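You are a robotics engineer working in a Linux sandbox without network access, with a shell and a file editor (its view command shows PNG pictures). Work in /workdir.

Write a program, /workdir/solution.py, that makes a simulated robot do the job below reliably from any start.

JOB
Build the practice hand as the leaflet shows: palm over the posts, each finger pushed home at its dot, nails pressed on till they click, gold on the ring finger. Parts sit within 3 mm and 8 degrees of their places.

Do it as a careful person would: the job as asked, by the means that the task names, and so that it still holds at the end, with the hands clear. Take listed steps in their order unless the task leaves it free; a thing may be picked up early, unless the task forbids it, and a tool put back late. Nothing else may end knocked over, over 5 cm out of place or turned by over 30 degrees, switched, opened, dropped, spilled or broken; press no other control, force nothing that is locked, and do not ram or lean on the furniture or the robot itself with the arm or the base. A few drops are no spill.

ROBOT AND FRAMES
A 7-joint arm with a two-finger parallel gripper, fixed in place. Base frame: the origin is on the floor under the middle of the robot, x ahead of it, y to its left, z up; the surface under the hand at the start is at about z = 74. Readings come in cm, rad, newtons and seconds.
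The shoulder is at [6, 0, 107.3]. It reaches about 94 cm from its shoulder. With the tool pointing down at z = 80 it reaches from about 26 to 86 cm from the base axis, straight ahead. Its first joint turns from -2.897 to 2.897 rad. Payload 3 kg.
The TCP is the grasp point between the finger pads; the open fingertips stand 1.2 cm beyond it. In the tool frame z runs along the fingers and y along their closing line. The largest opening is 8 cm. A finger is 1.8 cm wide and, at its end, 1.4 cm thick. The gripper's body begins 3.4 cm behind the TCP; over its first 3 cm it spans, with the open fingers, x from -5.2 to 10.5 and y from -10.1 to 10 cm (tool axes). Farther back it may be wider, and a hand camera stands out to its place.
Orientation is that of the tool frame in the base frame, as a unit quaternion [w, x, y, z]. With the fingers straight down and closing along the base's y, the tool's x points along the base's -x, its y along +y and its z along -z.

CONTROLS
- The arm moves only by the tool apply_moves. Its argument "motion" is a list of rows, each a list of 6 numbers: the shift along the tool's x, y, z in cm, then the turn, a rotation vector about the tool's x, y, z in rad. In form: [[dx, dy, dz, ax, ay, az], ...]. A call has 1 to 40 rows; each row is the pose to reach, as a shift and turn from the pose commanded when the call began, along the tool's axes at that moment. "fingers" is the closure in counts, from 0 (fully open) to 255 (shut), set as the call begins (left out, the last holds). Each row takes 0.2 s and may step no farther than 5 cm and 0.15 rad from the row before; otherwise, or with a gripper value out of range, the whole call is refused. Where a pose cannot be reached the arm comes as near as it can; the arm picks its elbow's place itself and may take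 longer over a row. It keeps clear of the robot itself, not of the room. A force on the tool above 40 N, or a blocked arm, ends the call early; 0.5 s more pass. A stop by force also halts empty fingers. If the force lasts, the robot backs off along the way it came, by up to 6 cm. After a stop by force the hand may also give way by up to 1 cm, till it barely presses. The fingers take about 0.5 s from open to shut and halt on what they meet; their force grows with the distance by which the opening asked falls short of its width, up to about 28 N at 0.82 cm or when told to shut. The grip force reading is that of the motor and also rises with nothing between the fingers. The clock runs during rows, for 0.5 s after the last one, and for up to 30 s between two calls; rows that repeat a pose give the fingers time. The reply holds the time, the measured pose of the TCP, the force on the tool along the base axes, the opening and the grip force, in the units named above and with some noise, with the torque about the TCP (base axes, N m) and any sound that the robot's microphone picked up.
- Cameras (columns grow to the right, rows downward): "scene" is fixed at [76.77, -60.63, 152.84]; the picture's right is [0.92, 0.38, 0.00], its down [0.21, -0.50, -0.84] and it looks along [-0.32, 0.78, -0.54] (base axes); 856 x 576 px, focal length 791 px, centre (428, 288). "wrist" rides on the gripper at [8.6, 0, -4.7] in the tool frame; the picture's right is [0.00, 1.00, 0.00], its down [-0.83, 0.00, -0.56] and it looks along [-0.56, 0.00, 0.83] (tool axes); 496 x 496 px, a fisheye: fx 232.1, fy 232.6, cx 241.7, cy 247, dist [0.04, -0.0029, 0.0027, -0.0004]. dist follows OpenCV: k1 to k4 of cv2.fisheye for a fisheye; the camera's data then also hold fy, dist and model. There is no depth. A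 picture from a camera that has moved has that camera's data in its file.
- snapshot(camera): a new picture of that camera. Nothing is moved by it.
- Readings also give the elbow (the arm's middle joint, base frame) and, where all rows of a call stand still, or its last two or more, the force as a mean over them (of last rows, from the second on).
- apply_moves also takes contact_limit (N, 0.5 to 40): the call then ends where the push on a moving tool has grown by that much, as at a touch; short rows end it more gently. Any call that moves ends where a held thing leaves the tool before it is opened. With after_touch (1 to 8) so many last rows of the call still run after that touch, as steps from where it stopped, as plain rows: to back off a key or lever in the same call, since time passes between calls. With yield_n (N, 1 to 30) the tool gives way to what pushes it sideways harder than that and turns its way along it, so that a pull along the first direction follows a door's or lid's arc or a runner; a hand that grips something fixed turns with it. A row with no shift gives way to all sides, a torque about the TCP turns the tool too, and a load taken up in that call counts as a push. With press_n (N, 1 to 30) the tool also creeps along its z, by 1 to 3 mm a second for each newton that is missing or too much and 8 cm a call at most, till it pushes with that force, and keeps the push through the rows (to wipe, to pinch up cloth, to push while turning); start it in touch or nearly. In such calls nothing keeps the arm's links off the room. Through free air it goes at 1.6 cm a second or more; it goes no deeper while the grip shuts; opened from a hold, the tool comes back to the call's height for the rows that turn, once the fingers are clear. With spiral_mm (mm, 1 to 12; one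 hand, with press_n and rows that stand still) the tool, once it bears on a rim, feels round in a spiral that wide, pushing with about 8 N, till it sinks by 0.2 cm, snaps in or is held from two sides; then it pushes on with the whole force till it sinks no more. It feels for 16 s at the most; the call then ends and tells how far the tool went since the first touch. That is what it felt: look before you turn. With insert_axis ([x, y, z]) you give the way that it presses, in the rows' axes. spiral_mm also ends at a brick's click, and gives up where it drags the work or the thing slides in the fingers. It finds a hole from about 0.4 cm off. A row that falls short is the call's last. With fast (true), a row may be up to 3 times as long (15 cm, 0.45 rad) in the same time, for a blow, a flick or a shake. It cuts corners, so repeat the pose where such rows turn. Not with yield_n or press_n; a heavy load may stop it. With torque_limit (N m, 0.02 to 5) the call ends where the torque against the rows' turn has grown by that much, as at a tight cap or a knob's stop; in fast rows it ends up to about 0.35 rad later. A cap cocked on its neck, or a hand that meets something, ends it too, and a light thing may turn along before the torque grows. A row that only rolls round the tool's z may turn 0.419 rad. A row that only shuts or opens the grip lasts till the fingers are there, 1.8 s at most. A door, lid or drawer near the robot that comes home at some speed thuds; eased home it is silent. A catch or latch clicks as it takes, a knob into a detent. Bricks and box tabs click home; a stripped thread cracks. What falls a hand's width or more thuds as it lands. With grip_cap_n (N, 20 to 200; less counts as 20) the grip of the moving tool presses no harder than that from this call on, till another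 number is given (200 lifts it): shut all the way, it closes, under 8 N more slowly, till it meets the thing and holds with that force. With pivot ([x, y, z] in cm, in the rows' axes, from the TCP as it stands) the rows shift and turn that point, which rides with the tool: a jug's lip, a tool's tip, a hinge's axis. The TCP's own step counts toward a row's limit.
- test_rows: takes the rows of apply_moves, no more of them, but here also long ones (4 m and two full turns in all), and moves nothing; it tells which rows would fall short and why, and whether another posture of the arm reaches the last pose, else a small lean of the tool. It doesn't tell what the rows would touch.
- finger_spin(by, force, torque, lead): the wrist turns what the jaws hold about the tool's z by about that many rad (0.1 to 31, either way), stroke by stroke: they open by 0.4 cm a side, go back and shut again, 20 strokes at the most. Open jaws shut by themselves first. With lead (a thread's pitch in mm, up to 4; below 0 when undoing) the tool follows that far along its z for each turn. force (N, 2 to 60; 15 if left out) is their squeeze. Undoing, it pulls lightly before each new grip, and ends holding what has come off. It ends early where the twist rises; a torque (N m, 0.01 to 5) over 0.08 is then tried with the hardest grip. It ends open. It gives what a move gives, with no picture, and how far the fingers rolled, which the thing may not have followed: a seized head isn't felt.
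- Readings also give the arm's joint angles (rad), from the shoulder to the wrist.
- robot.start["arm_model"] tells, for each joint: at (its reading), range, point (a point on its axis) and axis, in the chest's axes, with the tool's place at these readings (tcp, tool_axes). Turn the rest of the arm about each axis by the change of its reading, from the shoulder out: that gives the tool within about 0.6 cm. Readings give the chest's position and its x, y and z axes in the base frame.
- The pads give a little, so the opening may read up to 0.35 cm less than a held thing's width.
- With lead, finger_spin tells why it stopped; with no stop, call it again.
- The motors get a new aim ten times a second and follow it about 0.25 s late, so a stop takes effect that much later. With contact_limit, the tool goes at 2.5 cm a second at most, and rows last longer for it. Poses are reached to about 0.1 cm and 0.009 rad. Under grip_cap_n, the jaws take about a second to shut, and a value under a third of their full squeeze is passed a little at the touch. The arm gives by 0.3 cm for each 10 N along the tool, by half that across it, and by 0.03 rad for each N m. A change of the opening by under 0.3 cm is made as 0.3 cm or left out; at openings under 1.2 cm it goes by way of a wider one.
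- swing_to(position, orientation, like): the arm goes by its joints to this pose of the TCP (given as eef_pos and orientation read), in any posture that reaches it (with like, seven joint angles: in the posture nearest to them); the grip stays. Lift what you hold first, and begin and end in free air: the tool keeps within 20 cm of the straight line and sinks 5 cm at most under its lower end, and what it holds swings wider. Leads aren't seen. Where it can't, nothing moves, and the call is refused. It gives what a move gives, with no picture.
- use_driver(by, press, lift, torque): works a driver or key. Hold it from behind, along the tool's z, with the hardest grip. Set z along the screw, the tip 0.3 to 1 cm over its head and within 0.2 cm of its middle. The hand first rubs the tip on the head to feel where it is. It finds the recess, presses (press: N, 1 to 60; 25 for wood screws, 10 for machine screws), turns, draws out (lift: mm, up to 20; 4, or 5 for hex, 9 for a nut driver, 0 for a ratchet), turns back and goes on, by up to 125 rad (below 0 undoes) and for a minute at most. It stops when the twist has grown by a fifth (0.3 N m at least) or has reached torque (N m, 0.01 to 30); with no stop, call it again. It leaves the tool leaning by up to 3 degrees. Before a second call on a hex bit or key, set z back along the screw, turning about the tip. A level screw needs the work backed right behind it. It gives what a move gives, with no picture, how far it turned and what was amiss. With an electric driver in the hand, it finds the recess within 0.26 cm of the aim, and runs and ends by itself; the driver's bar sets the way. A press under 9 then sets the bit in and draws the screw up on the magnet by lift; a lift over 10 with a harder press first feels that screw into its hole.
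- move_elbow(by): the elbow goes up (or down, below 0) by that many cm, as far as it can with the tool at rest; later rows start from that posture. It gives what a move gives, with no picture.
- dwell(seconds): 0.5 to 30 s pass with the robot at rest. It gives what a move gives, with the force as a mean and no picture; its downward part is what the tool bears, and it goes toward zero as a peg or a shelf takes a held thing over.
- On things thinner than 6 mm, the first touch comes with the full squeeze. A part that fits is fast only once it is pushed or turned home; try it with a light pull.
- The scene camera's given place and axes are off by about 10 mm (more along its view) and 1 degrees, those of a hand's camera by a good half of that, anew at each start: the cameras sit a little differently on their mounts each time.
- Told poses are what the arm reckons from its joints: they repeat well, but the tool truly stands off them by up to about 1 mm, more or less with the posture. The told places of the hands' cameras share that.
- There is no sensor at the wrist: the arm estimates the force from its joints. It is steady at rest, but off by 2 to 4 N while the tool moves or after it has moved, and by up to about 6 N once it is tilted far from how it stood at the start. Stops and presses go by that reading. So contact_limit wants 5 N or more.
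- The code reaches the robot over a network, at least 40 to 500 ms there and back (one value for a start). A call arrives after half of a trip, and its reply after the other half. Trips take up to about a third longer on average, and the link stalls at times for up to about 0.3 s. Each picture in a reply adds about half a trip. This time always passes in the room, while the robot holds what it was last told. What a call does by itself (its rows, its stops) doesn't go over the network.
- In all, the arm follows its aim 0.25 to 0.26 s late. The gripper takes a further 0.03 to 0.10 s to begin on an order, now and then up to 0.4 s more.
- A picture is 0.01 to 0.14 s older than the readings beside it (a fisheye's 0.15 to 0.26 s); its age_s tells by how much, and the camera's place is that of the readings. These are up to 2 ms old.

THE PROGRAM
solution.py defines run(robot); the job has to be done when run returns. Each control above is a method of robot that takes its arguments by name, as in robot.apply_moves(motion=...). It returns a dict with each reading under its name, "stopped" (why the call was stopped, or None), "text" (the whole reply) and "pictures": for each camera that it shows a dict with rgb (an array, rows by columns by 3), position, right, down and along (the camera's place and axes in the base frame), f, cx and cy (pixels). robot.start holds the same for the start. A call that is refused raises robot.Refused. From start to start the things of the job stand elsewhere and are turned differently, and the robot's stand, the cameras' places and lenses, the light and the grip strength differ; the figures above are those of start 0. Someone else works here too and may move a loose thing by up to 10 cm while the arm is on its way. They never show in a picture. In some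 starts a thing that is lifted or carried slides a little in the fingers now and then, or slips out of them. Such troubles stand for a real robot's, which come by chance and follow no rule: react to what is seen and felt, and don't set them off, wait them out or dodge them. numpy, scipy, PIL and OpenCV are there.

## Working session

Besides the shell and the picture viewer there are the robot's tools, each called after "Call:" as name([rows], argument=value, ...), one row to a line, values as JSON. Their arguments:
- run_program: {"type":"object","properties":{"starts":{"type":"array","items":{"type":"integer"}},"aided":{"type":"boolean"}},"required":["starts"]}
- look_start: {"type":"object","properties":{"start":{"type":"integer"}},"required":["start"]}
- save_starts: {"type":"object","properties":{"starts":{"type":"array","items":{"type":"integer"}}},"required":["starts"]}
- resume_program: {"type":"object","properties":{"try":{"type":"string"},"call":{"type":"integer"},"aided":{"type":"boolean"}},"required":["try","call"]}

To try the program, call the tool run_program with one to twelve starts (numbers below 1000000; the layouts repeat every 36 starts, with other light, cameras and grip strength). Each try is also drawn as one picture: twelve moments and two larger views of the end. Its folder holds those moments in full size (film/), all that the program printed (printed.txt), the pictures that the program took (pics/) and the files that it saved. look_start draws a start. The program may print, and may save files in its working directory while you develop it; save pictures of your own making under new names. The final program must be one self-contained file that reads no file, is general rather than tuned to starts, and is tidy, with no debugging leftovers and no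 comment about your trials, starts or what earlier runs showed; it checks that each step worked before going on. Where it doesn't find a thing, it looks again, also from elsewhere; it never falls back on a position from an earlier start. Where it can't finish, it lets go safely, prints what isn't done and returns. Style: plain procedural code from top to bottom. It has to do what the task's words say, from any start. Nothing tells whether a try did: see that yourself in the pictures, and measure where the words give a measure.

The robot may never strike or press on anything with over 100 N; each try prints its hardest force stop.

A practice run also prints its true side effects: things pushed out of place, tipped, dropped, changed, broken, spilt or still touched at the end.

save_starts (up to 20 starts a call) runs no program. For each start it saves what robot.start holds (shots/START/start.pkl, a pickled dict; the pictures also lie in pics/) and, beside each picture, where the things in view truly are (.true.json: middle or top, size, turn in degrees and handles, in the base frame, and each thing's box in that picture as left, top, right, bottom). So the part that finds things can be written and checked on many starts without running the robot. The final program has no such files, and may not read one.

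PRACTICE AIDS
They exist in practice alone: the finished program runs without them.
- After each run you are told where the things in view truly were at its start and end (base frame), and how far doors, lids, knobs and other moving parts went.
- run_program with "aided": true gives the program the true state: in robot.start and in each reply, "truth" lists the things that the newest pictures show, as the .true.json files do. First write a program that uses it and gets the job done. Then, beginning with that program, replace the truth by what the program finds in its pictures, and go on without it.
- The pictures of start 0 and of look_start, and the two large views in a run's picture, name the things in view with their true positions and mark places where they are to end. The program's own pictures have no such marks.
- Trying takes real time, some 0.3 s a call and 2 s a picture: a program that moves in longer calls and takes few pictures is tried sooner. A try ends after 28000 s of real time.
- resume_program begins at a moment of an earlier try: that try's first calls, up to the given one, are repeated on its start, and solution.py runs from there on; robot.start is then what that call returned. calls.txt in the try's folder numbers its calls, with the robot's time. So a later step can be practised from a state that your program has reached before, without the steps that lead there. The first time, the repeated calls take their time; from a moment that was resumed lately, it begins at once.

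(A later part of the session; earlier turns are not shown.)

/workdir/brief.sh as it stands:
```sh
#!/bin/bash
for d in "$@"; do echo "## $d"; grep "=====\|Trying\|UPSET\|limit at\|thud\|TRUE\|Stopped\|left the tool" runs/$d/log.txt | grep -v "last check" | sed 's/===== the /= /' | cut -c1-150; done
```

Call:
run_program(starts=[111,112,113,114,115,117,120,124,126,127,130,131])

```text
start 111: the program ran to its end; ended at 1199 s after 600 calls; force stops 0; side effects: none; picture: runs/051_start111/film.png
truly, at the start (base frame, cm): practice stand middle [51.3, 44.2, 76.2], turned -45.0 degrees; practice palm middle [66.5, 25.2, 75.9], turned -176.0 degrees; practice ring finger middle [27.5, 73.7, 75.4], turned -44.0 degrees; practice thumb middle [30.7, 70.4, 75.4], turned -51.0 degrees; practice middle finger middle [33.6, 67.3, 75.4], turned -47.0 degrees; practice little finger middle [36.4, 64.3, 75.4], turned -42.0 degrees; practice index finger middle [39.4, 58.8, 75.4], turned 27.0 degrees; practice nail middle [68.4, 11.7, 76.0], turned -52.0 degrees; practice nail middle [71.2, 13.9, 76.0], turned -52.0 degrees; practice nail middle [74.0, 16.1, 76.0], turned -52.0 degrees; practice nail middle [76.8, 18.3, 76.0], turned -52.0 degrees; practice nail middle [79.7, 20.6, 76.0], turned -52.0 degrees
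truly, at the end (base frame, cm): practice stand middle [51.3, 44.3, 76.2], turned -45.0 degrees; practice palm middle [53.7, 46.7, 76.7], turned -45.0 degrees; practice ring finger middle [44.6, 42.0, 76.1], turned -54.0 degrees; practice thumb middle [55.8, 39.7, 76.1], turned 13.0 degrees; practice middle finger middle [46.5, 39.1, 76.1], turned -38.0 degrees; practice little finger middle [44.2, 45.3, 76.1], turned -68.0 degrees; practice index finger middle [49.6, 37.9, 76.1], turned -22.0 degrees; practice nail middle [56.3, 37.4, 76.6], turned 10.0 degrees; practice nail middle [48.4, 34.9, 76.6], turned -23.0 degrees; practice nail middle [44.2, 36.0, 76.6], turned -33.0 degrees; practice nail middle [41.8, 39.9, 76.6], turned -54.0 degrees; practice nail middle [41.7, 44.3, 76.6], turned -71.0 degrees; practice hand leaflet middle [66.8, 68.6, 87.3], turned -50.0 degrees; finger board middle [33.5, 67.3, 74.3], turned -47.0 degrees; palm board middle [69.9, 22.2, 75.0], turned -52.0 degrees
The hand is built.
calls 600 pics 139 sim 1198.5 real 1213

start 112: the program ran to its end; ended at 995 s after 529 calls; force stops 0; side effects: none; picture: runs/051_start112/film.png
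truly, at the start (base frame, cm): practice stand middle [38.7, 37.1, 76.2], turned -45.0 degrees; practice palm middle [55.7, 17.6, 75.9], turned -32.0 degrees; practice ring finger middle [10.4, 62.6, 75.4], turned -32.0 degrees; practice thumb middle [14.1, 60.0, 75.4], turned -39.0 degrees; practice middle finger middle [17.5, 57.6, 75.4], turned -35.0 degrees; practice little finger middle [20.9, 55.3, 75.4], turned -30.0 degrees; practice index finger middle [27.0, 52.5, 75.4], turned 58.0 degrees; practice nail middle [60.1, 5.8, 76.0], turned -32.0 degrees; practice nail middle [62.0, 8.8, 76.0], turned -32.0 degrees; practice nail middle [63.9, 11.9, 76.0], turned -32.0 degrees; practice nail middle [65.8, 15.0, 76.0], turned -32.0 degrees; practice nail middle [67.7, 18.1, 76.0], turned -32.0 degrees; finger board middle [17.5, 57.6, 74.3], turned -35.0 degrees
truly, at the end (base frame, cm): practice stand middle [38.7, 37.1, 76.2], turned -45.0 degrees; practice palm middle [41.2, 39.5, 76.7], turned -45.0 degrees; practice ring finger middle [32.2, 34.6, 76.1], turned -53.0 degrees; practice thumb middle [43.3, 32.7, 76.1], turned 15.0 degrees; practice middle finger middle [34.1, 31.8, 76.1], turned -38.0 degrees; practice little finger middle [31.6, 37.9, 76.1], turned -67.0 degrees; practice index finger middle [37.2, 30.7, 76.1], turned -20.0 degrees; practice nail middle [43.9, 30.4, 76.6], turned 14.0 degrees; practice nail middle [36.1, 27.7, 76.6], turned -23.0 degrees; practice nail middle [31.7, 28.8, 76.6], turned -38.0 degrees; practice nail middle [29.4, 32.5, 76.6], turned -53.0 degrees; practice nail middle [29.2, 36.8, 76.6], turned -68.0 degrees; practice hand leaflet middle [58.2, 56.5, 87.3], turned -45.0 degrees; finger board middle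 [17.5, 57.6, 74.3], turned -35.0 degrees; palm board middle [58.0, 16.2, 75.0], turned -31.0 degrees
The hand is built.
calls 529 pics 128 sim 994.9 real 1029

start 113: the program ran to its end; ended at 1041 s after 551 calls; force stops 0; side effects: none; picture: runs/051_start113/film.png
truly, at the start (base frame, cm): practice stand middle [43.7, 58.3, 76.2], turned -47.0 degrees; practice palm middle [62.8, 40.8, 75.9], turned -67.0 degrees; practice ring finger middle [15.0, 81.2, 75.4], turned -44.0 degrees; practice thumb middle [18.1, 77.8, 75.4], turned -51.0 degrees; practice middle finger middle [20.9, 74.7, 75.4], turned -47.0 degrees; practice little finger middle [23.7, 71.7, 75.4], turned -42.0 degrees; practice index finger middle [26.8, 68.4, 75.4], turned -49.0 degrees; practice nail middle [59.5, 28.7, 76.0], turned -67.0 degrees; practice nail middle [62.8, 30.1, 76.0], turned -67.0 degrees; practice nail middle [66.1, 31.5, 76.0], turned -67.0 degrees; practice nail middle [69.5, 32.9, 76.0], turned -67.0 degrees; practice nail middle [72.8, 34.3, 76.0], turned -67.0 degrees
truly, at the end (base frame, cm): practice stand middle [43.7, 58.4, 76.2], turned -47.0 degrees; practice palm middle [46.3, 60.7, 76.7], turned -47.0 degrees; practice ring finger middle [37.1, 56.1, 76.1], turned -53.0 degrees; practice thumb middle [48.2, 53.7, 76.1], turned 14.0 degrees; practice middle finger middle [38.8, 53.3, 76.1], turned -39.0 degrees; practice little finger middle [36.7, 59.6, 76.1], turned -71.0 degrees; practice index finger middle [41.8, 52.2, 76.1], turned -25.0 degrees; practice nail middle [48.7, 51.4, 76.6], turned 11.0 degrees; practice nail middle [40.5, 49.2, 76.6], turned -26.0 degrees; practice nail middle [36.4, 50.4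, 76.6], turned -40.0 degrees; practice nail middle [34.3, 54.1, 76.6], turned -55.0 degrees; practice nail middle [34.2, 58.7, 76.6], turned -68.0 degrees; practice hand leaflet middle [66.1, 75.5, 87.3], turned -40.0 degrees; finger board middle [20.9, 74.7, 74.3], turned -47.0 degrees; palm board middle [63.8, 38.3, 75.0], turned -67.0 degrees
The hand is built.
calls 551 pics 135 sim 1041.2 real 1090

start 114: the program ran to its end; ended at 966 s after 527 calls; force stops 0; side effects: none; picture: runs/051_start114/film.png
truly, at the start (base frame, cm): practice stand middle [38.9, 39.7, 76.2], turned -40.0 degrees; practice palm middle [59.8, 23.6, 75.9], turned -40.0 degrees; practice ring finger middle [15.4, 67.9, 75.4], turned -42.0 degrees; practice thumb middle [18.6, 64.7, 75.4], turned -49.0 degrees; practice middle finger middle [21.6, 61.7, 75.4], turned -45.0 degrees; practice little finger middle [24.5, 58.8, 75.4], turned -40.0 degrees; practice index finger middle [27.8, 55.6, 75.4], turned -47.0 degrees; practice nail middle [62.4, 11.3, 76.0], turned -40.0 degrees; practice nail middle [64.7, 14.0, 76.0], turned -40.0 degrees; practice nail middle [67.1, 16.8, 76.0], turned -40.0 degrees; practice nail middle [69.4, 19.5, 76.0], turned -40.0 degrees; practice nail middle [71.7, 22.3, 76.0], turned -40.0 degrees; palm board middle [61.9, 21.9, 75.0], turned -40.0 degrees; practice hand leaflet middle [58.0, 63.3, 87.3], turned -57.0 degrees
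truly, at the end (base frame, cm): practice stand middle [38.9, 39.8, 76.2], turned -40.0 degrees; practice palm middle [41.2, 42.4, 76.6], turned -40.0 degrees; practice ring finger middle [32.6, 36.7, 76.1], turned -48.0 degrees; practice thumb middle [43.9, 35.8, 76.1], turned 19.0 degrees; practice middle finger middle [34.7, 34.2, 76.1], turned -32.0 degrees; practice little finger middle [31.8, 40.0, 76.1], turned -62.0 degrees; practice index finger middle [37.9, 33.3, 76.1], turned -17.0 degrees; practice nail middle [44.6, 33.5, 76.6], turned 18.0 degrees; practice nail middle [36.9, 30.3, 76.6], turned -16.0 degrees; practice nail middle [32.7, 30.9, 76.6], turned -33.0 degrees; practice nail middle [30.0, 34.4, 76.6], turned -49.0 degrees; practice nail middle [29.5, 38.7, 76.6], turned -63.0 degrees; finger board middle [21.6, 61.7, 74.3], turned -45.0 degrees; practice hand leaflet middle [58.0, 63.3, 87.3], turned -57.0 degrees; palm board middle [61.9, 21.9, 75.0], turned -40.0 degrees
The hand is built.
calls 527 pics 125 sim 965.4 real 1006

start 115: the program ran to its end; ended at 1503 s after 812 calls; force stops 0; side effects: none; picture: runs/051_start115/film.png
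truly, at the start (base frame, cm): practice stand middle [45.5, 43.8, 76.2], turned -43.0 degrees; practice palm middle [64.4, 27.4, 75.9], turned -47.0 degrees; practice ring finger middle [23.9, 75.8, 75.4], turned -49.0 degrees; practice thumb middle [26.7, 72.2, 75.4], turned -56.0 degrees; practice middle finger middle [29.3, 68.9, 75.4], turned -52.0 degrees; practice little finger middle [31.8, 65.7, 75.4], turned -47.0 degrees; practice index finger middle [34.6, 62.0, 75.4], turned -54.0 degrees; practice nail middle [65.5, 14.8, 76.0], turned -47.0 degrees; practice nail middle [68.1, 17.3, 76.0], turned -47.0 degrees; practice nail middle [70.8, 19.7, 76.0], turned -47.0 degrees; practice nail middle [73.4, 22.2, 76.0], turned -47.0 degrees; practice nail middle [76.1, 24.6, 76.0], turned -47.0 degrees; finger board middle [29.3, 68.9, 74.3], turned -52.0 degrees
truly, at the end (base frame, cm): practice stand middle [46.1, 49.2, 76.2], turned -42.0 degrees; practice palm middle [48.5, 51.7, 76.7], turned -42.0 degrees; practice ring finger middle [39.8, 46.4, 76.1], turned -49.0 degrees; practice thumb middle [51.0, 44.9, 76.1], turned 17.0 degrees; practice middle finger middle [41.7, 43.8, 76.1], turned -35.0 degrees; practice little finger middle [39.0, 49.8, 76.1], turned -65.0 degrees; practice index finger middle [44.9, 42.8, 76.1], turned -19.0 degrees; practice nail middle [51.7, 42.7, 76.6], turned 18.0 degrees; practice nail middle [43.8, 39.7, 76.6], turned -20.0 degrees; practice nail middle [39.5, 40.6, 76.6], turned -36.0 degrees; practice nail middle [37.1, 44.2, 76.6], turned -51.0 degrees; practice nail middle [36.6, 48.6, 76.6], turned -66.0 degrees; practice hand leaflet middle [62.1, 71.0, 87.3], turned -51.0 degrees; finger board middle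 [29.3, 68.9, 74.3], turned -52.0 degrees; palm board middle [66.8, 25.3, 75.0], turned -47.0 degrees
The hand is built.
calls 812 pics 178 sim 1502.9 real 1559

start 117: the program ran to its end; ended at 1028 s after 587 calls; force stops 0; side effects: none; picture: runs/051_start117/film.png
truly, at the start (base frame, cm): practice stand middle [56.5, 46.8, 76.2], turned -43.0 degrees; practice palm middle [73.0, 28.5, 75.9], turned -45.0 degrees; practice ring finger middle [26.8, 71.2, 75.4], turned -39.0 degrees; practice thumb middle [30.2, 68.2, 75.4], turned -46.0 degrees; practice middle finger middle [33.4, 65.4, 75.4], turned -42.0 degrees; practice little finger middle [36.4, 62.7, 75.4], turned -37.0 degrees; practice index finger middle [39.9, 59.7, 75.4], turned -44.0 degrees; practice nail middle [74.6, 16.0, 76.0], turned -45.0 degrees; practice nail middle [77.1, 18.6, 76.0], turned -45.0 degrees; practice nail middle [79.7, 21.1, 76.0], turned -45.0 degrees; practice nail middle [82.2, 23.6, 76.0], turned -45.0 degrees; practice nail middle [84.7, 26.2, 76.0], turned -45.0 degrees
truly, at the end (base frame, cm): practice stand middle [56.5, 46.9, 76.2], turned -43.0 degrees; practice palm middle [58.8, 49.4, 76.7], turned -43.0 degrees; practice ring finger middle [49.9, 44.2, 76.1], turned -51.0 degrees; practice thumb middle [61.2, 42.6, 76.1], turned 15.0 degrees; practice middle finger middle [51.9, 41.5, 76.1], turned -35.0 degrees; practice little finger middle [49.3, 47.5, 76.1], turned -65.0 degrees; practice index finger middle [55.1, 40.5, 76.1], turned -20.0 degrees; practice nail middle [61.8, 40.3, 76.6], turned 13.0 degrees; practice nail middle [54.0, 37.5, 76.6], turned -20.0 degrees; practice nail middle [49.7, 38.4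, 76.6], turned -37.0 degrees; practice nail middle [47.2, 42.0, 76.6], turned -52.0 degrees; practice nail middle [46.9, 46.5, 76.6], turned -68.0 degrees; practice hand leaflet middle [69.5, 72.3, 87.3], turned -49.0 degrees; finger board middle [33.3, 65.4, 74.3], turned -42.0 degrees; palm board middle [74.9, 26.6, 75.0], turned -45.0 degrees
The hand is built.
calls 587 pics 137 sim 1027.6 real 1082

start 120: the program ran to its end; ended at 876 s after 518 calls; force stops 0; side effects: none; picture: runs/051_start120/film.png
truly, at the start (base frame, cm): practice stand middle [46.3, 44.5, 76.2], turned -46.0 degrees; practice palm middle [67.0, 29.3, 75.9], turned -39.0 degrees; practice ring finger middle [24.1, 78.5, 75.4], turned -46.0 degrees; practice thumb middle [27.1, 75.0, 75.4], turned -53.0 degrees; practice middle finger middle [29.9, 71.9, 75.4], turned -49.0 degrees; practice little finger middle [32.6, 68.8, 75.4], turned -44.0 degrees; practice index finger middle [35.3, 62.8, 75.4], turned 98.0 degrees; practice nail middle [69.9, 17.1, 76.0], turned -39.0 degrees; practice nail middle [72.2, 19.9, 76.0], turned -39.0 degrees; practice nail middle [74.4, 22.7, 76.0], turned -39.0 degrees; practice nail middle [76.7, 25.5, 76.0], turned -39.0 degrees; practice nail middle [78.9, 28.3, 76.0], turned -39.0 degrees; palm board middle [69.1, 27.6, 75.0], turned -39.0 degrees
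truly, at the end (base frame, cm): practice stand middle [46.3, 44.5, 76.2], turned -46.0 degrees; practice palm middle [48.8, 46.9, 76.7], turned -45.0 degrees; practice ring finger middle [39.8, 42.0, 76.1], turned -52.0 degrees; practice thumb middle [50.9, 40.0, 76.1], turned 13.0 degrees; practice middle finger middle [41.7, 39.2, 76.1], turned -36.0 degrees; practice little finger middle [39.3, 45.5, 76.1], turned -67.0 degrees; practice index finger middle [44.7, 38.2, 76.1], turned -22.0 degrees; practice nail middle [51.4, 37.7, 76.6], turned 14.0 degrees; practice nail middle [43.5, 35.2, 76.6], turned -24.0 degrees; practice nail middle [39.4, 36.1, 76.6], turned -39.0 degrees; practice nail middle [37.0, 39.9, 76.6], turned -53.0 degrees; practice nail middle [36.8, 44.5, 76.6], turned -70.0 degrees; practice hand leaflet middle [66.5, 64.7, 87.3], turned -47.0 degrees; finger board middle [29.9, 71.9, 74.3], turned -49.0 degrees; palm board middle [69.1, 27.7, 75.0], turned -39.0 degrees
The hand is built.
calls 518 pics 122 sim 876.4 real 923

start 124: the program ran to its end; ended at 1218 s after 638 calls; force stops 1, the hardest at 40 N; side effects: none; picture: runs/051_start124/film.png
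truly, at the start (base frame, cm): practice stand middle [52.3, 52.8, 76.2], turned -46.0 degrees; practice palm middle [69.3, 32.8, 75.9], turned -24.0 degrees; practice ring finger middle [26.8, 79.9, 75.4], turned -50.0 degrees; practice thumb middle [29.5, 76.3, 75.4], turned -57.0 degrees; practice middle finger middle [32.1, 73.0, 75.4], turned -53.0 degrees; practice little finger middle [34.5, 69.7, 75.4], turned -48.0 degrees; practice index finger middle [41.2, 69.0, 75.4], turned 120.0 degrees; practice nail middle [75.3, 21.7, 76.0], turned -24.0 degrees; practice nail middle [76.7, 25.0, 76.0], turned -24.0 degrees; practice nail middle [78.2, 28.3, 76.0], turned -24.0 degrees; practice nail middle [79.6, 31.6, 76.0], turned -24.0 degrees; practice nail middle [81.1, 34.9, 76.0], turned -24.0 degrees
truly, at the end (base frame, cm): practice stand middle [52.2, 52.9, 76.2], turned -47.0 degrees; practice palm middle [54.8, 55.2, 76.7], turned -47.0 degrees; practice ring finger middle [45.7, 50.5, 76.1], turned -54.0 degrees; practice thumb middle [29.5, 76.3, 75.4], turned -57.0 degrees; practice middle finger middle [47.4, 47.7, 76.1], turned -39.0 degrees; practice little finger middle [45.2, 54.0, 76.1], turned -70.0 degrees; practice index finger middle [56.6, 38.8, 74.8], turned 134.0 degrees; practice nail middle [75.3, 21.7, 76.0], turned -24.0 degrees; practice nail middle [76.7, 25.0, 76.0], turned -24.0 degrees; practice nail middle [78.2, 28.3, 76.0], turned -24.0 degrees; practice nail middle [79.6, 31.6, 76.0], turned -24.0 degrees; practice nail middle [81.1, 34.9, 76.0], turned -24.0 degrees; palm board middle [71.8, 31.7, 75.0], turned -24.0 degrees; practice hand leaflet middle [74.7, 73.9, 87.3], turned -39.0 degrees
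Stopped because the jaws did not get the index. Not done: the index finger, the thumb finger, the nail of the thumb finger, the nail of the index finger, the nail of the middle finger, the nail of the ring finger, the nail of the little finger, the last check of the thumb finger, the last check of the index finger, the last check of the middle finger, the last check of the ring finger, the last check of the little finger.
calls 638 pics 181 sim 1217.9 real 1028

start 126: the program ran to its end; ended at 943 s after 537 calls; force stops 0; side effects: none; picture: runs/051_start126/film.png
truly, at the start (base frame, cm): practice stand middle [45.5, 52.7, 76.2], turned -50.0 degrees; practice palm middle [68.2, 36.9, 75.9], turned -49.0 degrees; practice ring finger middle [21.0, 80.7, 75.4], turned -42.0 degrees; practice thumb middle [24.3, 77.4, 75.4], turned -49.0 degrees; practice middle finger middle [27.3, 74.5, 75.4], turned -45.0 degrees; practice little finger middle [30.2, 71.6, 75.4], turned -40.0 degrees; practice index finger middle [33.5, 68.4, 75.4], turned -47.0 degrees; practice nail middle [68.9, 24.4, 76.0], turned -49.0 degrees; practice nail middle [71.6, 26.7, 76.0], turned -49.0 degrees; practice nail middle [74.3, 29.1, 76.0], turned -49.0 degrees; practice nail middle [77.0, 31.5, 76.0], turned -49.0 degrees; practice nail middle [79.7, 33.8, 76.0], turned -49.0 degrees; palm board middle [70.0, 34.9, 75.0], turned -49.0 degrees
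truly, at the end (base frame, cm): practice stand middle [45.5, 52.8, 76.2], turned -50.0 degrees; practice palm middle [48.2, 54.9, 76.7], turned -50.0 degrees; practice ring finger middle [38.8, 50.8, 76.1], turned -57.0 degrees; practice thumb middle [49.7, 47.9, 76.1], turned 10.0 degrees; practice middle finger middle [40.4, 47.8, 76.1], turned -42.0 degrees; practice little finger middle [38.5, 54.1, 76.1], turned -72.0 degrees; practice index finger middle [43.4, 46.5, 76.1], turned -26.0 degrees; practice nail middle [50.1, 45.5, 76.6], turned 9.0 degrees; practice nail middle [42.0, 43.6, 76.6], turned -28.0 degrees; practice nail middle [37.9, 45.0, 76.6], turned -43.0 degrees; practice nail middle [35.9, 48.9, 76.6], turned -57.0 degrees; practice nail middle [35.9, 53.3, 76.6], turned -75.0 degrees; practice hand leaflet middle [67.1, 70.6, 87.3], turned -45.0 degrees; finger board middle [27.3, 74.5, 74.3], turned -45.0 degrees; palm board middle [69.9, 34.9, 75.0], turned -49.0 degrees
The hand is built.
calls 537 pics 122 sim 943.2 real 1020

start 127: the program ran to its end; ended at 1021 s after 566 calls; force stops 0; side effects: none; picture: runs/051_start127/film.png
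truly, at the start (base frame, cm): practice stand middle [45.5, 48.1, 76.2], turned -44.0 degrees; practice palm middle [61.0, 30.9, 75.9], turned -49.0 degrees; practice ring finger middle [19.9, 78.6, 75.4], turned -38.0 degrees; practice thumb middle [23.4, 75.6, 75.4], turned -45.0 degrees; practice middle finger middle [26.6, 72.9, 75.4], turned -41.0 degrees; practice little finger middle [29.7, 70.2, 75.4], turned -36.0 degrees; practice index finger middle [34.8, 67.7, 75.4], turned 145.0 degrees; practice nail middle [61.6, 18.4, 76.0], turned -49.0 degrees; practice nail middle [64.3, 20.7, 76.0], turned -49.0 degrees; practice nail middle [67.0, 23.1, 76.0], turned -49.0 degrees; practice nail middle [69.8, 25.4, 76.0], turned -49.0 degrees; practice nail middle [72.5, 27.7, 76.0], turned -49.0 degrees
truly, at the end (base frame, cm): practice stand middle [45.6, 48.2, 76.2], turned -44.0 degrees; practice palm middle [48.0, 50.6, 76.7], turned -43.0 degrees; practice ring finger middle [39.1, 45.5, 76.1], turned -51.0 degrees; practice thumb middle [50.3, 43.8, 76.1], turned 16.0 degrees; practice middle finger middle [41.0, 42.8, 76.1], turned -35.0 degrees; practice little finger middle [38.4, 48.9, 76.1], turned -67.0 degrees; practice index finger middle [44.2, 41.8, 76.1], turned -20.0 degrees; practice nail middle [51.0, 41.6, 76.6], turned 16.0 degrees; practice nail middle [43.1, 38.7, 76.6], turned -21.0 degrees; practice nail middle [38.8, 39.7, 76.6], turned -35.0 degrees; practice nail middle [36.3, 43.3, 76.6], turned -51.0 degrees; practice nail middle [35.9, 47.8, 76.6], turned -68.0 degrees; practice hand leaflet middle [58.8, 71.9, 87.3], turned -43.0 degrees; palm board middle [62.8, 28.9, 75.0], turned -49.0 degrees; finger board middle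 [26.6, 72.9, 74.3], turned -41.0 degrees
The hand is built.
calls 566 pics 134 sim 1021.3 real 1066

start 130: the program ran to its end; ended at 1098 s after 648 calls; force stops 0; side effects: none; picture: runs/051_start130/film.png
truly, at the start (base frame, cm): practice stand middle [37.8, 44.6, 76.2], turned -46.0 degrees; practice palm middle [58.1, 29.6, 75.9], turned -51.0 degrees; practice ring finger middle [10.1, 71.0, 75.4], turned -25.0 degrees; practice thumb middle [14.1, 68.8, 75.4], turned -32.0 degrees; practice middle finger middle [17.8, 66.9, 75.4], turned -28.0 degrees; practice little finger middle [21.5, 64.9, 75.4], turned -23.0 degrees; practice index finger middle [26.6, 61.0, 75.4], turned 164.0 degrees; practice nail middle [58.3, 17.0, 76.0], turned -51.0 degrees; practice nail middle [61.1, 19.3, 76.0], turned -51.0 degrees; practice nail middle [63.9, 21.6, 76.0], turned -51.0 degrees; practice nail middle [66.7, 23.9, 76.0], turned -51.0 degrees; practice nail middle [69.5, 26.1, 76.0], turned -51.0 degrees; finger board middle [17.8, 66.9, 74.3], turned -28.0 degrees
truly, at the end (base frame, cm): practice stand middle [37.9, 44.7, 76.2], turned -46.0 degrees; practice palm middle [40.4, 47.0, 76.7], turned -45.0 degrees; practice ring finger middle [31.3, 42.3, 76.1], turned -54.0 degrees; practice thumb middle [42.5, 40.1, 76.1], turned 15.0 degrees; practice middle finger middle [33.2, 39.5, 76.1], turned -38.0 degrees; practice little finger middle [30.8, 45.7, 76.1], turned -70.0 degrees; practice index finger middle [36.3, 38.3, 76.1], turned -22.0 degrees; practice nail middle [43.1, 37.9, 76.6], turned 12.0 degrees; practice nail middle [35.0, 35.4, 76.6], turned -24.0 degrees; practice nail middle [30.8, 36.5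, 76.6], turned -39.0 degrees; practice nail middle [28.5, 40.2, 76.6], turned -53.0 degrees; practice nail middle [28.3, 44.8, 76.6], turned -69.0 degrees; finger board middle [17.8, 66.9, 74.3], turned -28.0 degrees; practice hand leaflet middle [58.9, 68.4, 87.3], turned -47.0 degrees; palm board middle [60.0, 27.4, 75.0], turned -51.0 degrees
The hand is built.
calls 648 pics 152 sim 1098.1 real 1117

start 131: the program ran to its end; ended at 1655 s after 883 calls; force stops 12, the hardest at 132 N; side effects: none; picture: runs/051_start131/film.png
truly, at the start (base frame, cm): practice stand middle [33.1, 53.8, 76.2], turned -43.0 degrees; practice palm middle [49.2, 35.9, 75.9], turned 140.0 degrees; practice ring finger middle [5.9, 82.5, 75.4], turned -32.0 degrees; practice thumb middle [9.6, 79.9, 75.4], turned -39.0 degrees; practice middle finger middle [13.0, 77.5, 75.4], turned -35.0 degrees; practice little finger middle [16.4, 75.1, 75.4], turned -30.0 degrees; practice index finger middle [25.2, 73.1, 74.8], turned -34.0 degrees; practice nail middle [52.1, 22.1, 76.0], turned -43.0 degrees; practice nail middle [54.5, 24.8, 76.0], turned -43.0 degrees; practice nail middle [56.9, 27.4, 76.0], turned -43.0 degrees; practice nail middle [59.4, 30.1, 76.0], turned -43.0 degrees; practice nail middle [61.8, 32.7, 76.0], turned -43.0 degrees; palm board middle [52.0, 32.7, 75.0], turned -43.0 degrees
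truly, at the end (base frame, cm): practice stand middle [33.0, 53.8, 76.2], turned -44.0 degrees; practice palm middle [35.4, 56.2, 76.7], turned -44.0 degrees; practice ring finger middle [26.5, 51.2, 76.1], turned -51.0 degrees; practice thumb middle [37.7, 49.4, 76.1], turned 16.0 degrees; practice middle finger middle [28.4, 48.4, 76.1], turned -36.0 degrees; practice little finger middle [25.8, 54.6, 76.1], turned -68.0 degrees; practice index finger middle [31.4, 47.4, 76.1], turned -22.0 degrees; practice nail middle [38.3, 47.2, 76.6], turned 16.0 degrees; practice nail middle [30.3, 44.4, 76.6], turned -20.0 degrees; practice nail middle [26.1, 45.3, 76.6], turned -37.0 degrees; practice nail middle [23.7, 49.0, 76.6], turned -51.0 degrees; practice nail middle [23.3, 53.6, 76.6], turned -68.0 degrees; practice hand leaflet middle [47.7, 78.3, 87.3], turned -51.0 degrees; finger board middle [12.9, 77.5, 74.3], turned -34.0 degrees; palm board middle [52.2, 33.1, 75.0], turned -44.0 degrees
The hand is built.
calls 883 pics 211 sim 1655.2 real 1610
```

```bash
cd /workdir && ls runs | tail -15 && wc -l src/p*.py && ./brief.sh 051_start131 | head -120
```

```text
049_start8
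050_start14
050_start29
051_start111
051_start112
051_start113
051_start114
051_start115
051_start117
051_start120
051_start124
051_start126
051_start127
051_start130
051_start131
  143 src/p1_head.py
  176 src/p2_motion.py
  389 src/p3_vision.py
  302 src/p4_setup.py
  209 src/p5_handling.py
  164 src/p6_recovery.py
  316 src/p7_steps.py
 1699 total
## 051_start131
= palm 26 55.6
= ring finger 56 122.0
      #66 {} [17.14, 58.15, 79.93] F [-0.5, 0.6, 0.2] w 0.0 row 14: the held thing left the tool; th 
Trying again: the arm did not get where it was sent (stopped in row 14: the held thing left the tool; the commanded pose is now the measured one)
   inspected ring UPSET (15.26 64.34 74.60 | 89.5) 
   inspected ring UPSET (39.44 45.11 75.30 | 75.5) 
      #122 {'fingers': 255.0} [41.46, 41.11, 76.89] F [-1.2, 0.3, 5.0] w 0.0 row 2: passed its limit at 40 N (the rea 
Trying again: the jaws did not get the ring
Trying again: the jaws did not get the ring
      #146 {} [42.28, 41.84, 80.51] F [-0.3, 1.0, -1.0] w 0.0 row 3: the held thing left the tool; the 
Trying again: the arm did not get where it was sent (stopped in row 3: the held thing left the tool; the commanded pose is now the measured one)
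      #157 {'fingers': 255.0} [41.16, 42.01, 76.86] F [-1.0, 0.3, 4.9] w 0.0 row 1: passed its limit at 44 N (the rea 
Trying again: the jaws did not get the ring
      #170 {'fingers': 255.0} [39.01, 37.88, 76.63] F [1.1, 0.8, 0.6] w 0.81 row 1: passed its limit at 40 N (the rea 
      #191 {'fingers': 255.0} [41.28, 42.11, 76.9] F [-0.3, 1.2, 2.0] w 0.0 row 2: the held thing left the tool; the 
Trying again: the jaws did not get the ring
Trying again: the jaws did not get the ring
Trying again: the jaws did not get the ring
      #224 {'contact_limit': 8} [42.99, 45.23, 76.8] F [0.1, 0.3, 1.0] w 2.73 row 4: passed its limit at 40 N (the rea 
      #227 {'fingers': 255.0} [41.85, 43.09, 76.92] F [-0.3, -0.7, 4.9] w 0.0 row 1: passed its limit at 132 N (the re 
Trying again: the jaws did not get the ring
Trying again: the jaws met something on the way down to the ring
      #248 {'fingers': 255.0} [42.32, 42.02, 76.89] F [-1.1, -0.2, 4.8] w 0.0 row 2: passed its limit at 40 N (the rea 
Trying again: the jaws did not get the ring
      #258 {'contact_limit': 8} [38.31, 35.91, 75.86] F [-1.1, 0.4, 1.0] w 2.73 row 7: passed its limit at 40 N (the rea 
Trying again: the jaws did not get the ring
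      #273 {} [42.5, 42.98, 80.22] F [-0.3, 0.6, -1.4] w 0.0 row 2: the held thing left the tool; the 
Trying again: the arm did not get where it was sent (stopped in row 2: the held thing left the tool; the commanded pose is now the measured one)
Trying again: the jaws did not get the ring
Trying again: the jaws did not get the ring
Trying again: the jaws did not get the ring
      #319 {'contact_limit': 8} [42.81, 43.04, 76.56] F [-0.4, 0.2, -0.9] w 2.97 row 10: passed its limit at 40 N (the re 
      #320 {'fingers': 255.0} [42.83, 43.07, 76.89] F [-1.9, -0.2, 5.1] w 0.0 row 2: passed its limit at 40 N (the rea 
Trying again: the jaws did not get the ring
Trying again: the jaws did not get the ring
      #343 {} [42.6, 42.47, 76.88] F [-0.3, -1.4, 6.7] w 0.0 row 2: passed its limit at 50 N (the rea 
Trying again: the arm did not get where it was sent (stopped in row 2: the force on the tool passed its limit at 50 N (the readings are from after the
      #355 {} [42.58, 42.52, 76.87] F [-1.2, -1.0, 7.5] w 0.0 row 2: passed its limit at 52 N (the rea 
Trying again: the arm did not get where it was sent (stopped in row 2: the force on the tool passed its limit at 52 N (the readings are from after the
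      #366 {'fingers': 255.0} [42.75, 42.62, 76.89] F [0.4, -0.2, 0.6] w 0.0 row 2: the held thing left the tool; the 
Trying again: the jaws did not get the ring
Trying again: the jaws did not get the ring
      #389 {'fingers': 255.0} [41.61, 40.68, 76.78] F [-1.0, -2.1, 5.3] w 0.0 row 1: passed its limit at 40 N (the rea 
Trying again: the jaws did not get the ring
= middle finger 423 830.1
= little finger 455 896.9
= index finger 486 959.7
= thumb finger 518 1025.3
= nail of the thumb finger 550 1093.0
= nail of the index finger 610 1191.7
= nail of the middle finger 681 1308.7
= nail of the ring finger 737 1401.8
= nail of the little finger 805 1515.7
```

```bash
cd /workdir && cat src/p1_head.py src/p2_motion.py
```

```text
"""Builds the practice hand: palm over the posts, fingers onto their pegs, nails into the fingertips.

Lengths are in cm, angles in rad, poses are 4 x 4 matrices. The frame of every part has z up and
x pointing from the fingertips towards the wrist. The tool's heading is the way its camera faces.
"""
from collections import Counter, namedtuple

import cv2
import numpy as np
from numpy.linalg import inv, norm
from scipy.ndimage import gaussian_filter1d
from scipy.spatial.transform import Rotation

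# ---------------------------------------------------------------- the kit and the gripper

TABLE = 74.0
BOARD = 0.6                                  # thickness of the boards that the parts lie on
STAND_SIZE = (27.0, 25.0, 1.3)
POSTS_ON_STAND = (8.1, 1.18)                 # the point midway between the posts
POST_PITCH, POST_HEIGHT = 3.69, 3.2
CUFF = (6.1, 5.2, 2.7)                       # the palm's frame lies under the middle of its cuff
PALM_HEIGHT = 2.3                            # without the cuff
HOLDER_HEIGHT = 1.4                          # of the tubes that the nails wait in
PIN_LENGTH = 0.5

# In the leaflet's order: length, width, the dot on the palm, the peg's direction, the dot's hue
# against skin (as an angle in the plane of log red/green and log green/blue).
FINGERS = {
    'ring': dict(length=7.56, width=1.7, knuckle=(-10.09, 1.11, 2.09), angle=-7.5, hue=152),
    'middle': dict(length=8.27, width=1.7, knuckle=(-10.38, -0.94, 2.09), angle=7.5, hue=237),
    'little': dict(length=5.97, width=1.6, knuckle=(-9.14, 2.99, 2.08), angle=-23.0, hue=96),
    'index': dict(length=7.08, width=1.7, knuckle=(-9.81, -2.91, 2.08), angle=22.5, hue=54),
    'thumb': dict(length=5.37, width=1.9, knuckle=(-6.32, -4.61, 2.19), angle=59.5, hue=298),
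}
DOT_INSET, DOT_HEIGHT = 0.7, 1.6             # a finger's frame lies under its socket end
HOLE_INSET, HOLE_HEIGHT = 0.9, 1.2
KNUCKLE_INSET, PEG_LENGTH = 0.78, 1.5        # from a dot on the palm to its peg's root, and on

# Cross-sections of a nail, whose frame lies at the top of its pin: x, half width, height.
NAIL_SECTIONS = [(0.735, 0.287, 0.30), (0.656, 0.473, 0.37), (0.488, 0.631, 0.44), (0.191, 0.705, 0.53),
                 (-0.204, 0.727, 0.57), (-0.6, 0.711, 0.56), (-0.996, 0.652, 0.53), (-1.391, 0.537, 0.46),
                 (-1.688, 0.383, 0.39), (-1.856, 0.234, 0.33), (-1.935, 0.114, 0.24)]
NAILS = {'red nail 1': 'thumb', 'red nail 2': 'index', 'red nail 3': 'middle', 'gold nail': 'ring', 'red nail 4': 'little'}

NAIL_PROUD = 0.2                             # how high a nail rests in its hole before it clicks
NAIL_DROOP = 0.245                           # the slope of a loose nail, which rests on its pin and its point
NAIL_ROLLS = (0, -0.29, 0.29, -0.41, 0.41)   # it may also rest on its pin and one edge

# The room kept free for the leaflet, in the stand's frame: its foot, its lean, its two ends.
LEAFLET_FOOT, LEAFLET_LEAN, LEAFLET_ENDS = 14.0, 0.5, (-21.0, 32.0)

FULL_OPENING = 8.0
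EMPTY = 0.1                                  # shut jaws that read less than this hold nothing
NAIL_GRIPPED = (0.9, 1.38)                   # what they read with a nail across them
ROLLED_WIDTH = 1.165                         # ... and at most, if it is rolled
FINGERTIP = 1.2                              # how far the jaws reach beyond the TCP
JAW = (1.8, 1.4)                             # the width and the thickness of a jaw's end
GRIPPER = np.array([(x, y, -3.4) for x in (-5.2, 5.2) for y in (-10.1, -5, 0, 5, 10.1)]
                   + [(10.5, -2.5, -3.4), (10.5, 2.5, -3.4), (0, -2.5, FINGERTIP), (0, 2.5, FINGERTIP)])
TOOL_DOWN = np.diag([-1.0, 1.0, -1.0, 1.0])
WRIST_RANGE = np.radians((-108, 198))        # of the tool's heading against its bearing
TRAVEL_HEIGHT = TABLE + 7.6                  # of the TCP; what it holds then clears the posts

# The tool in a part's frame, the jaws' opening, how unhandy the grip is, by how much the shutting
# jaws turn the part, and how far along the part they come down before they slide into place.
Grip = namedtuple('Grip', 'pose opening cost turn slide', defaults=(0.0, 0.0, 0.0))


class Trouble(Exception):
    """A step did not work out."""


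class Lost(Trouble):
    """A part was searched for everywhere in vain."""


# ---------------------------------------------------------------- poses

def frame(x=0.0, y=0.0, z=0.0, yaw=0.0):
    return twist([x, y, z, 0.0, 0.0, yaw])


def twist(vector):
    """The pose for a shift followed by a rotation vector."""
    pose = np.eye(4)
    pose[:3, :3] = cv2.Rodrigues(np.array(vector[3:6], float))[0]
    pose[:3, 3] = vector[:3]
    return pose


def untwist(pose):
    return np.r_[pose[:3, 3], Rotation.from_matrix(pose[:3, :3]).as_rotvec()]


def apply(pose, points):
    return np.asarray(points, float) @ pose[:3, :3].T + pose[:3, 3]


def raised(pose, height):
    return frame(z=height) @ pose


def at_height(pose, z):
    return raised(pose, z - pose[2, 3])


def wrap(angle):
    return (angle + np.pi) % (2 * np.pi) - np.pi


def yaw_of(pose):
    """The yaw of a part, or the heading of the tool."""
    return np.arctan2(-pose[0, 1], pose[1, 1])


def levelled(pose):
    return frame(*pose[:3, 3], yaw_of(pose))


def lying_level(pose, centre):
    """A part's pose made level about its centre, with its length pointing the same way."""
    return frame(*(pose @ centre)[:3, 3], np.arctan2(pose[1, 0], pose[0, 0])) @ inv(centre)


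def tilt_of(pose):
    return np.arccos(np.clip(pose[2, 2], -1, 1))


def offset(pose, place):
    """How far a pose is from a place: along it, across it, above it, and the turn."""
    return np.r_[(inv(place) @ pose)[:3, 3], yaw_of(inv(place) @ pose)]


def tool_at(point, heading, pitch=0.0, roll=0.0):
    """The tool at a point, fingers down; pitch swings the fingertips forward."""
    return frame(*point, heading) @ twist([0, 0, 0, 0, -pitch, 0]) @ twist([0, 0, 0, roll, 0, 0]) @ TOOL_DOWN


def tips_at(point, heading, pitch=0.0, roll=0.0):
    """The same, with the ends of the jaws at the point."""
    return tool_at(point, heading, pitch, roll) @ frame(z=-FINGERTIP)


# ---------------------------------------------------------------- moving

def take_readings(bot, reply):
    w, x, y, z = reply['orientation']
    bot['tool'] = twist(np.r_[reply['eef_pos'], Rotation.from_quat([x, y, z, w]).as_rotvec()])
    bot['reply'] = reply
    bot['clicks'] += any(word in str(reply.get('heard')) for word in ('snap', 'click'))
    return reply


def send(bot, poses, **options):
    """One call of the arm, which keeps track of the commanded pose that the next rows start from."""
    rows = [untwist(inv(bot['aim']) @ pose).tolist() for pose in poses]
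    reply = take_readings(bot, bot['robot'].apply_moves(motion=rows, **options))
    off = untwist(inv(poses[-1]) @ bot['tool'])
    if not reply['stopped'] and norm(reply['force']) < 12 and (norm(off[:3]) > 1.0 or norm(off[3:]) > 0.05):
        reply['stopped'] = 'out of reach'
    bot['aim'] = bot['tool'] if reply['stopped'] else poses[-1]
    return reply


def bearing(bot, point):
    """The direction from the shoulder to a point."""
    return np.arctan2(point[1] - bot['shoulder'][1], point[0] - bot['shoulder'][0])


def wrist_turn(bot, pose):
    """The tool's heading against its bearing, cut in the gap that the last joint cannot cross."""
    return wrap(yaw_of(pose) - bearing(bot, pose[:3, 3]) - np.pi / 4) + np.pi / 4


def spare_reach(bot, pose):
    """How much farther the arm could stretch with the tool at this pose."""
    axis = pose[:3, 2]
    offset = pose[:3, 3] - bot['hand_length'] * axis - bot['shoulder']
    along = offset @ axis
    return bot['arm_length'] - np.hypot(along, norm(offset - along * axis) - bot['wrist_offset'])


def room_to_leaflet(bot, pose):
    """The gap between the gripper and the room that is kept for the leaflet."""
    if 'stand' not in bot:
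        return np.inf
    x, y, z = apply(inv(bot['stand']) @ pose, GRIPPER).T
    in_front = LEAFLET_FOOT + LEAFLET_LEAN * (z + STAND_SIZE[2]) - x
    return np.max([in_front, LEAFLET_ENDS[0] - y, y - LEAFLET_ENDS[1]], axis=0).min()


def body_height(pose):
    """How low the gripper comes, leaving out its jaws."""
    return apply(pose, GRIPPER[:-2])[:, 2].min()


def usable(bot, pose):
    return (spare_reach(bot, pose) > 0.7 and WRIST_RANGE[0] < wrist_turn(bot, pose) < WRIST_RANGE[1]
            and norm(pose[:2, 3]) > 30 and room_to_leaflet(bot, pose) > 0.3 and body_height(pose) > TABLE + STAND_SIZE[2])


def path(bot, start, end, step):
    """Poses from start to end, at most step apart, with the wrist turning the way it is free to."""
    headings = [bearing(bot, pose[:3, 3]) + wrist_turn(bot, pose) for pose in (start, end)]
    turn = headings[1] - headings[0]
    if norm(end[:3, 3] - start[:3, 3]) < 5 and abs(wrap(turn)) < 0.3:
        turn = wrap(turn)
    lean = inv(levelled(start)) @ start
    more_lean = untwist(inv(lean) @ inv(levelled(end)) @ end)
    shift = end[:3, 3] - start[:3, 3]
    count = int(max(norm(shift) / step, (abs(turn) + norm(more_lean[3:])) / 0.13)) + 1
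    return [frame(*(start[:3, 3] + part * shift), headings[0] + part * turn) @ lean @ twist(part * more_lean)
            for part in np.arange(1, count + 1) / count]


def move(bot, *stations, step=4.0, settle=0, **options):
    """Takes the tool through these poses, rests for some rows, and gives the last reply; a stop ends the way early."""
    poses = [bot['aim']]
    for station in stations:
        if len(poses) == 1 or not np.allclose(station, poses[-1], atol=1e-3):
            poses += path(bot, poses[-1], station, step) + [station]
    poses = poses[1:] + poses[-1:] * settle
    while True:
        turns = [norm(untwist(inv(bot['aim']) @ pose)[3:]) for pose in poses[:39]]
        count = 1 + np.argmax(np.r_[turns, np.pi] > 2.7)
        reply, poses = send(bot, poses[:count], **options), poses[count:]
        if reply['stopped'] or not poses:
            return reply


def go(bot, *stations, step=4.0, **options):
    """A move through free air, which has to arrive."""
    reply = move(bot, *stations, step=step, **options)
    if reply['stopped']:
        raise Trouble('the arm did not get where it was sent (%s)' % reply['stopped'])
    bot['aim'] = frame(*0.25 * (bot['tool'][:3, 3] - bot['aim'][:3, 3])) @ bot['aim']


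def drawn_in(bot, pose, distance):
    """A pose that is shifted towards the robot, though not too close to it."""
    inward = bot['shoulder'][:2] - pose[:2, 3]
    return frame(*inward / norm(inward) * np.clip(norm(inward) - 34, 0, distance)) @ pose


def travel(bot, pose, step=4.0, height=TRAVEL_HEIGHT, **options):
    """Up, across and down to a pose; nearer to the robot where the leaflet or the arm's reach calls for it."""
    here = bot['aim']
    if norm(pose[:2, 3] - here[:2, 3]) < 1 and abs(wrap(yaw_of(pose) - yaw_of(here))) < 0.1:
        return go(bot, pose, step=min(step, 1.5), settle=3, **options)
    first, last = (at_height(end, max(end[2, 3], height)) for end in (here, pose))
    for distance in range(0, 19, 3):
        detour = [drawn_in(bot, end, distance) for end in (first, last)]
        if all(room_to_leaflet(bot, passed) > 0.3 and spare_reach(bot, passed) > 0.7 for passed in path(bot, *detour, 2.0)):
            break
    stations = [first, *detour, last, pose]
    before = [station for station in [here] + stations if not np.allclose(station, pose, atol=1e-3)][-1]
    braking = path(bot, before, pose, 0.8)[-2:]
    return go(bot, *[station for station in stations if not np.allclose(station, pose, atol=1e-3)], *braking,
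              step=step, settle=3, **options)


def sink_true(bot, pose):
    """Goes straight down to a pose in short calls, steering out the millimetre by which the arm misses its aim."""
    for passed in path(bot, bot['aim'], pose, 0.11):
        bot['aim'] = frame(*0.7 * (bot['tool'][:2, 3] - pose[:2, 3])) @ bot['aim']
        move(bot, passed)
        print('      sink', (bot['tool'][:3, 3] - pose[:3, 3]).round(2))  #D


def feel(bot, pose, force, step=0.08):
    """Creeps straight down to a pose, call by call, until there is that much force or a click.

    The loaded arm tends to slide sideways, which is steered against.
    """
    clicks, idle = bot['clicks'], np.array(bot['reply']['force'])
    steering = np.zeros(2)
    for passed in path(bot, bot['aim'], pose, 1.4 * step):
        reply = move(bot, frame(*steering) @ passed, step=step)
        push = reply['force'] - idle
        print('      feel', (bot['tool'][:3, 3] - pose[:3, 3]).round(2), push.round(1), steering.round(2))  #D
        if reply['stopped'] or bot['clicks'] > clicks or push[2] > force:
            return
        if push[2] > 4:
            steering -= 0.7 * (bot['tool'][:2, 3] - pose[:2, 3] - 0.015 * push[:2])


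def nudge(bot, pose, force, step):
    """A slow move that ends at a touch. Gives how far the tool stays short of the pose."""
    way = pose[:3, 3] - bot['aim'][:3, 3]
    way /= norm(way) + 1e-9
    for _ in range(3):
        start = bot['tool'][:3, 3]
        reply = move(bot, pose, step=step, contact_limit=force)
        gone, left = (bot['tool'][:3, 3] - start) @ way, (pose[:3, 3] - bot['tool'][:3, 3]) @ way
        if 'was asked' not in str(reply['stopped']) or gone < 0.1 or left < 0.25:
            break
    return left


def lift_elbow(bot):
    """Brings the elbow back up if it has sagged to one side."""
    wrist = bot['tool'][:3, 3] - bot['hand_length'] * bot['tool'][:3, 2]
    ahead = frame(*bot['shoulder'], bearing(bot, wrist))
    print('   elbow', apply(inv(ahead), bot['reply']['elbow']).round(0), np.round(bot['reply']['joint angles'], 1))  #D
    if abs(apply(inv(ahead), bot['reply']['elbow'])[1]) > 12:
        take_readings(bot, bot['robot'].move_elbow(by=30))
        bot['aim'] = bot['tool']
        print('   lifted', apply(inv(ahead), bot['reply']['elbow']).round(0), np.round(bot['reply']['joint angles'], 1), bot['reply']['stopped'])  #D


def counts(opening):
    return float(255 * (1 - np.clip(opening / FULL_OPENING, 0, 1)))


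def set_jaws(bot, opening):
    """Drives the jaws to an opening and gives the width that they reach."""
    return send(bot, [bot['aim']] * 2, fingers=counts(opening))['width']
```

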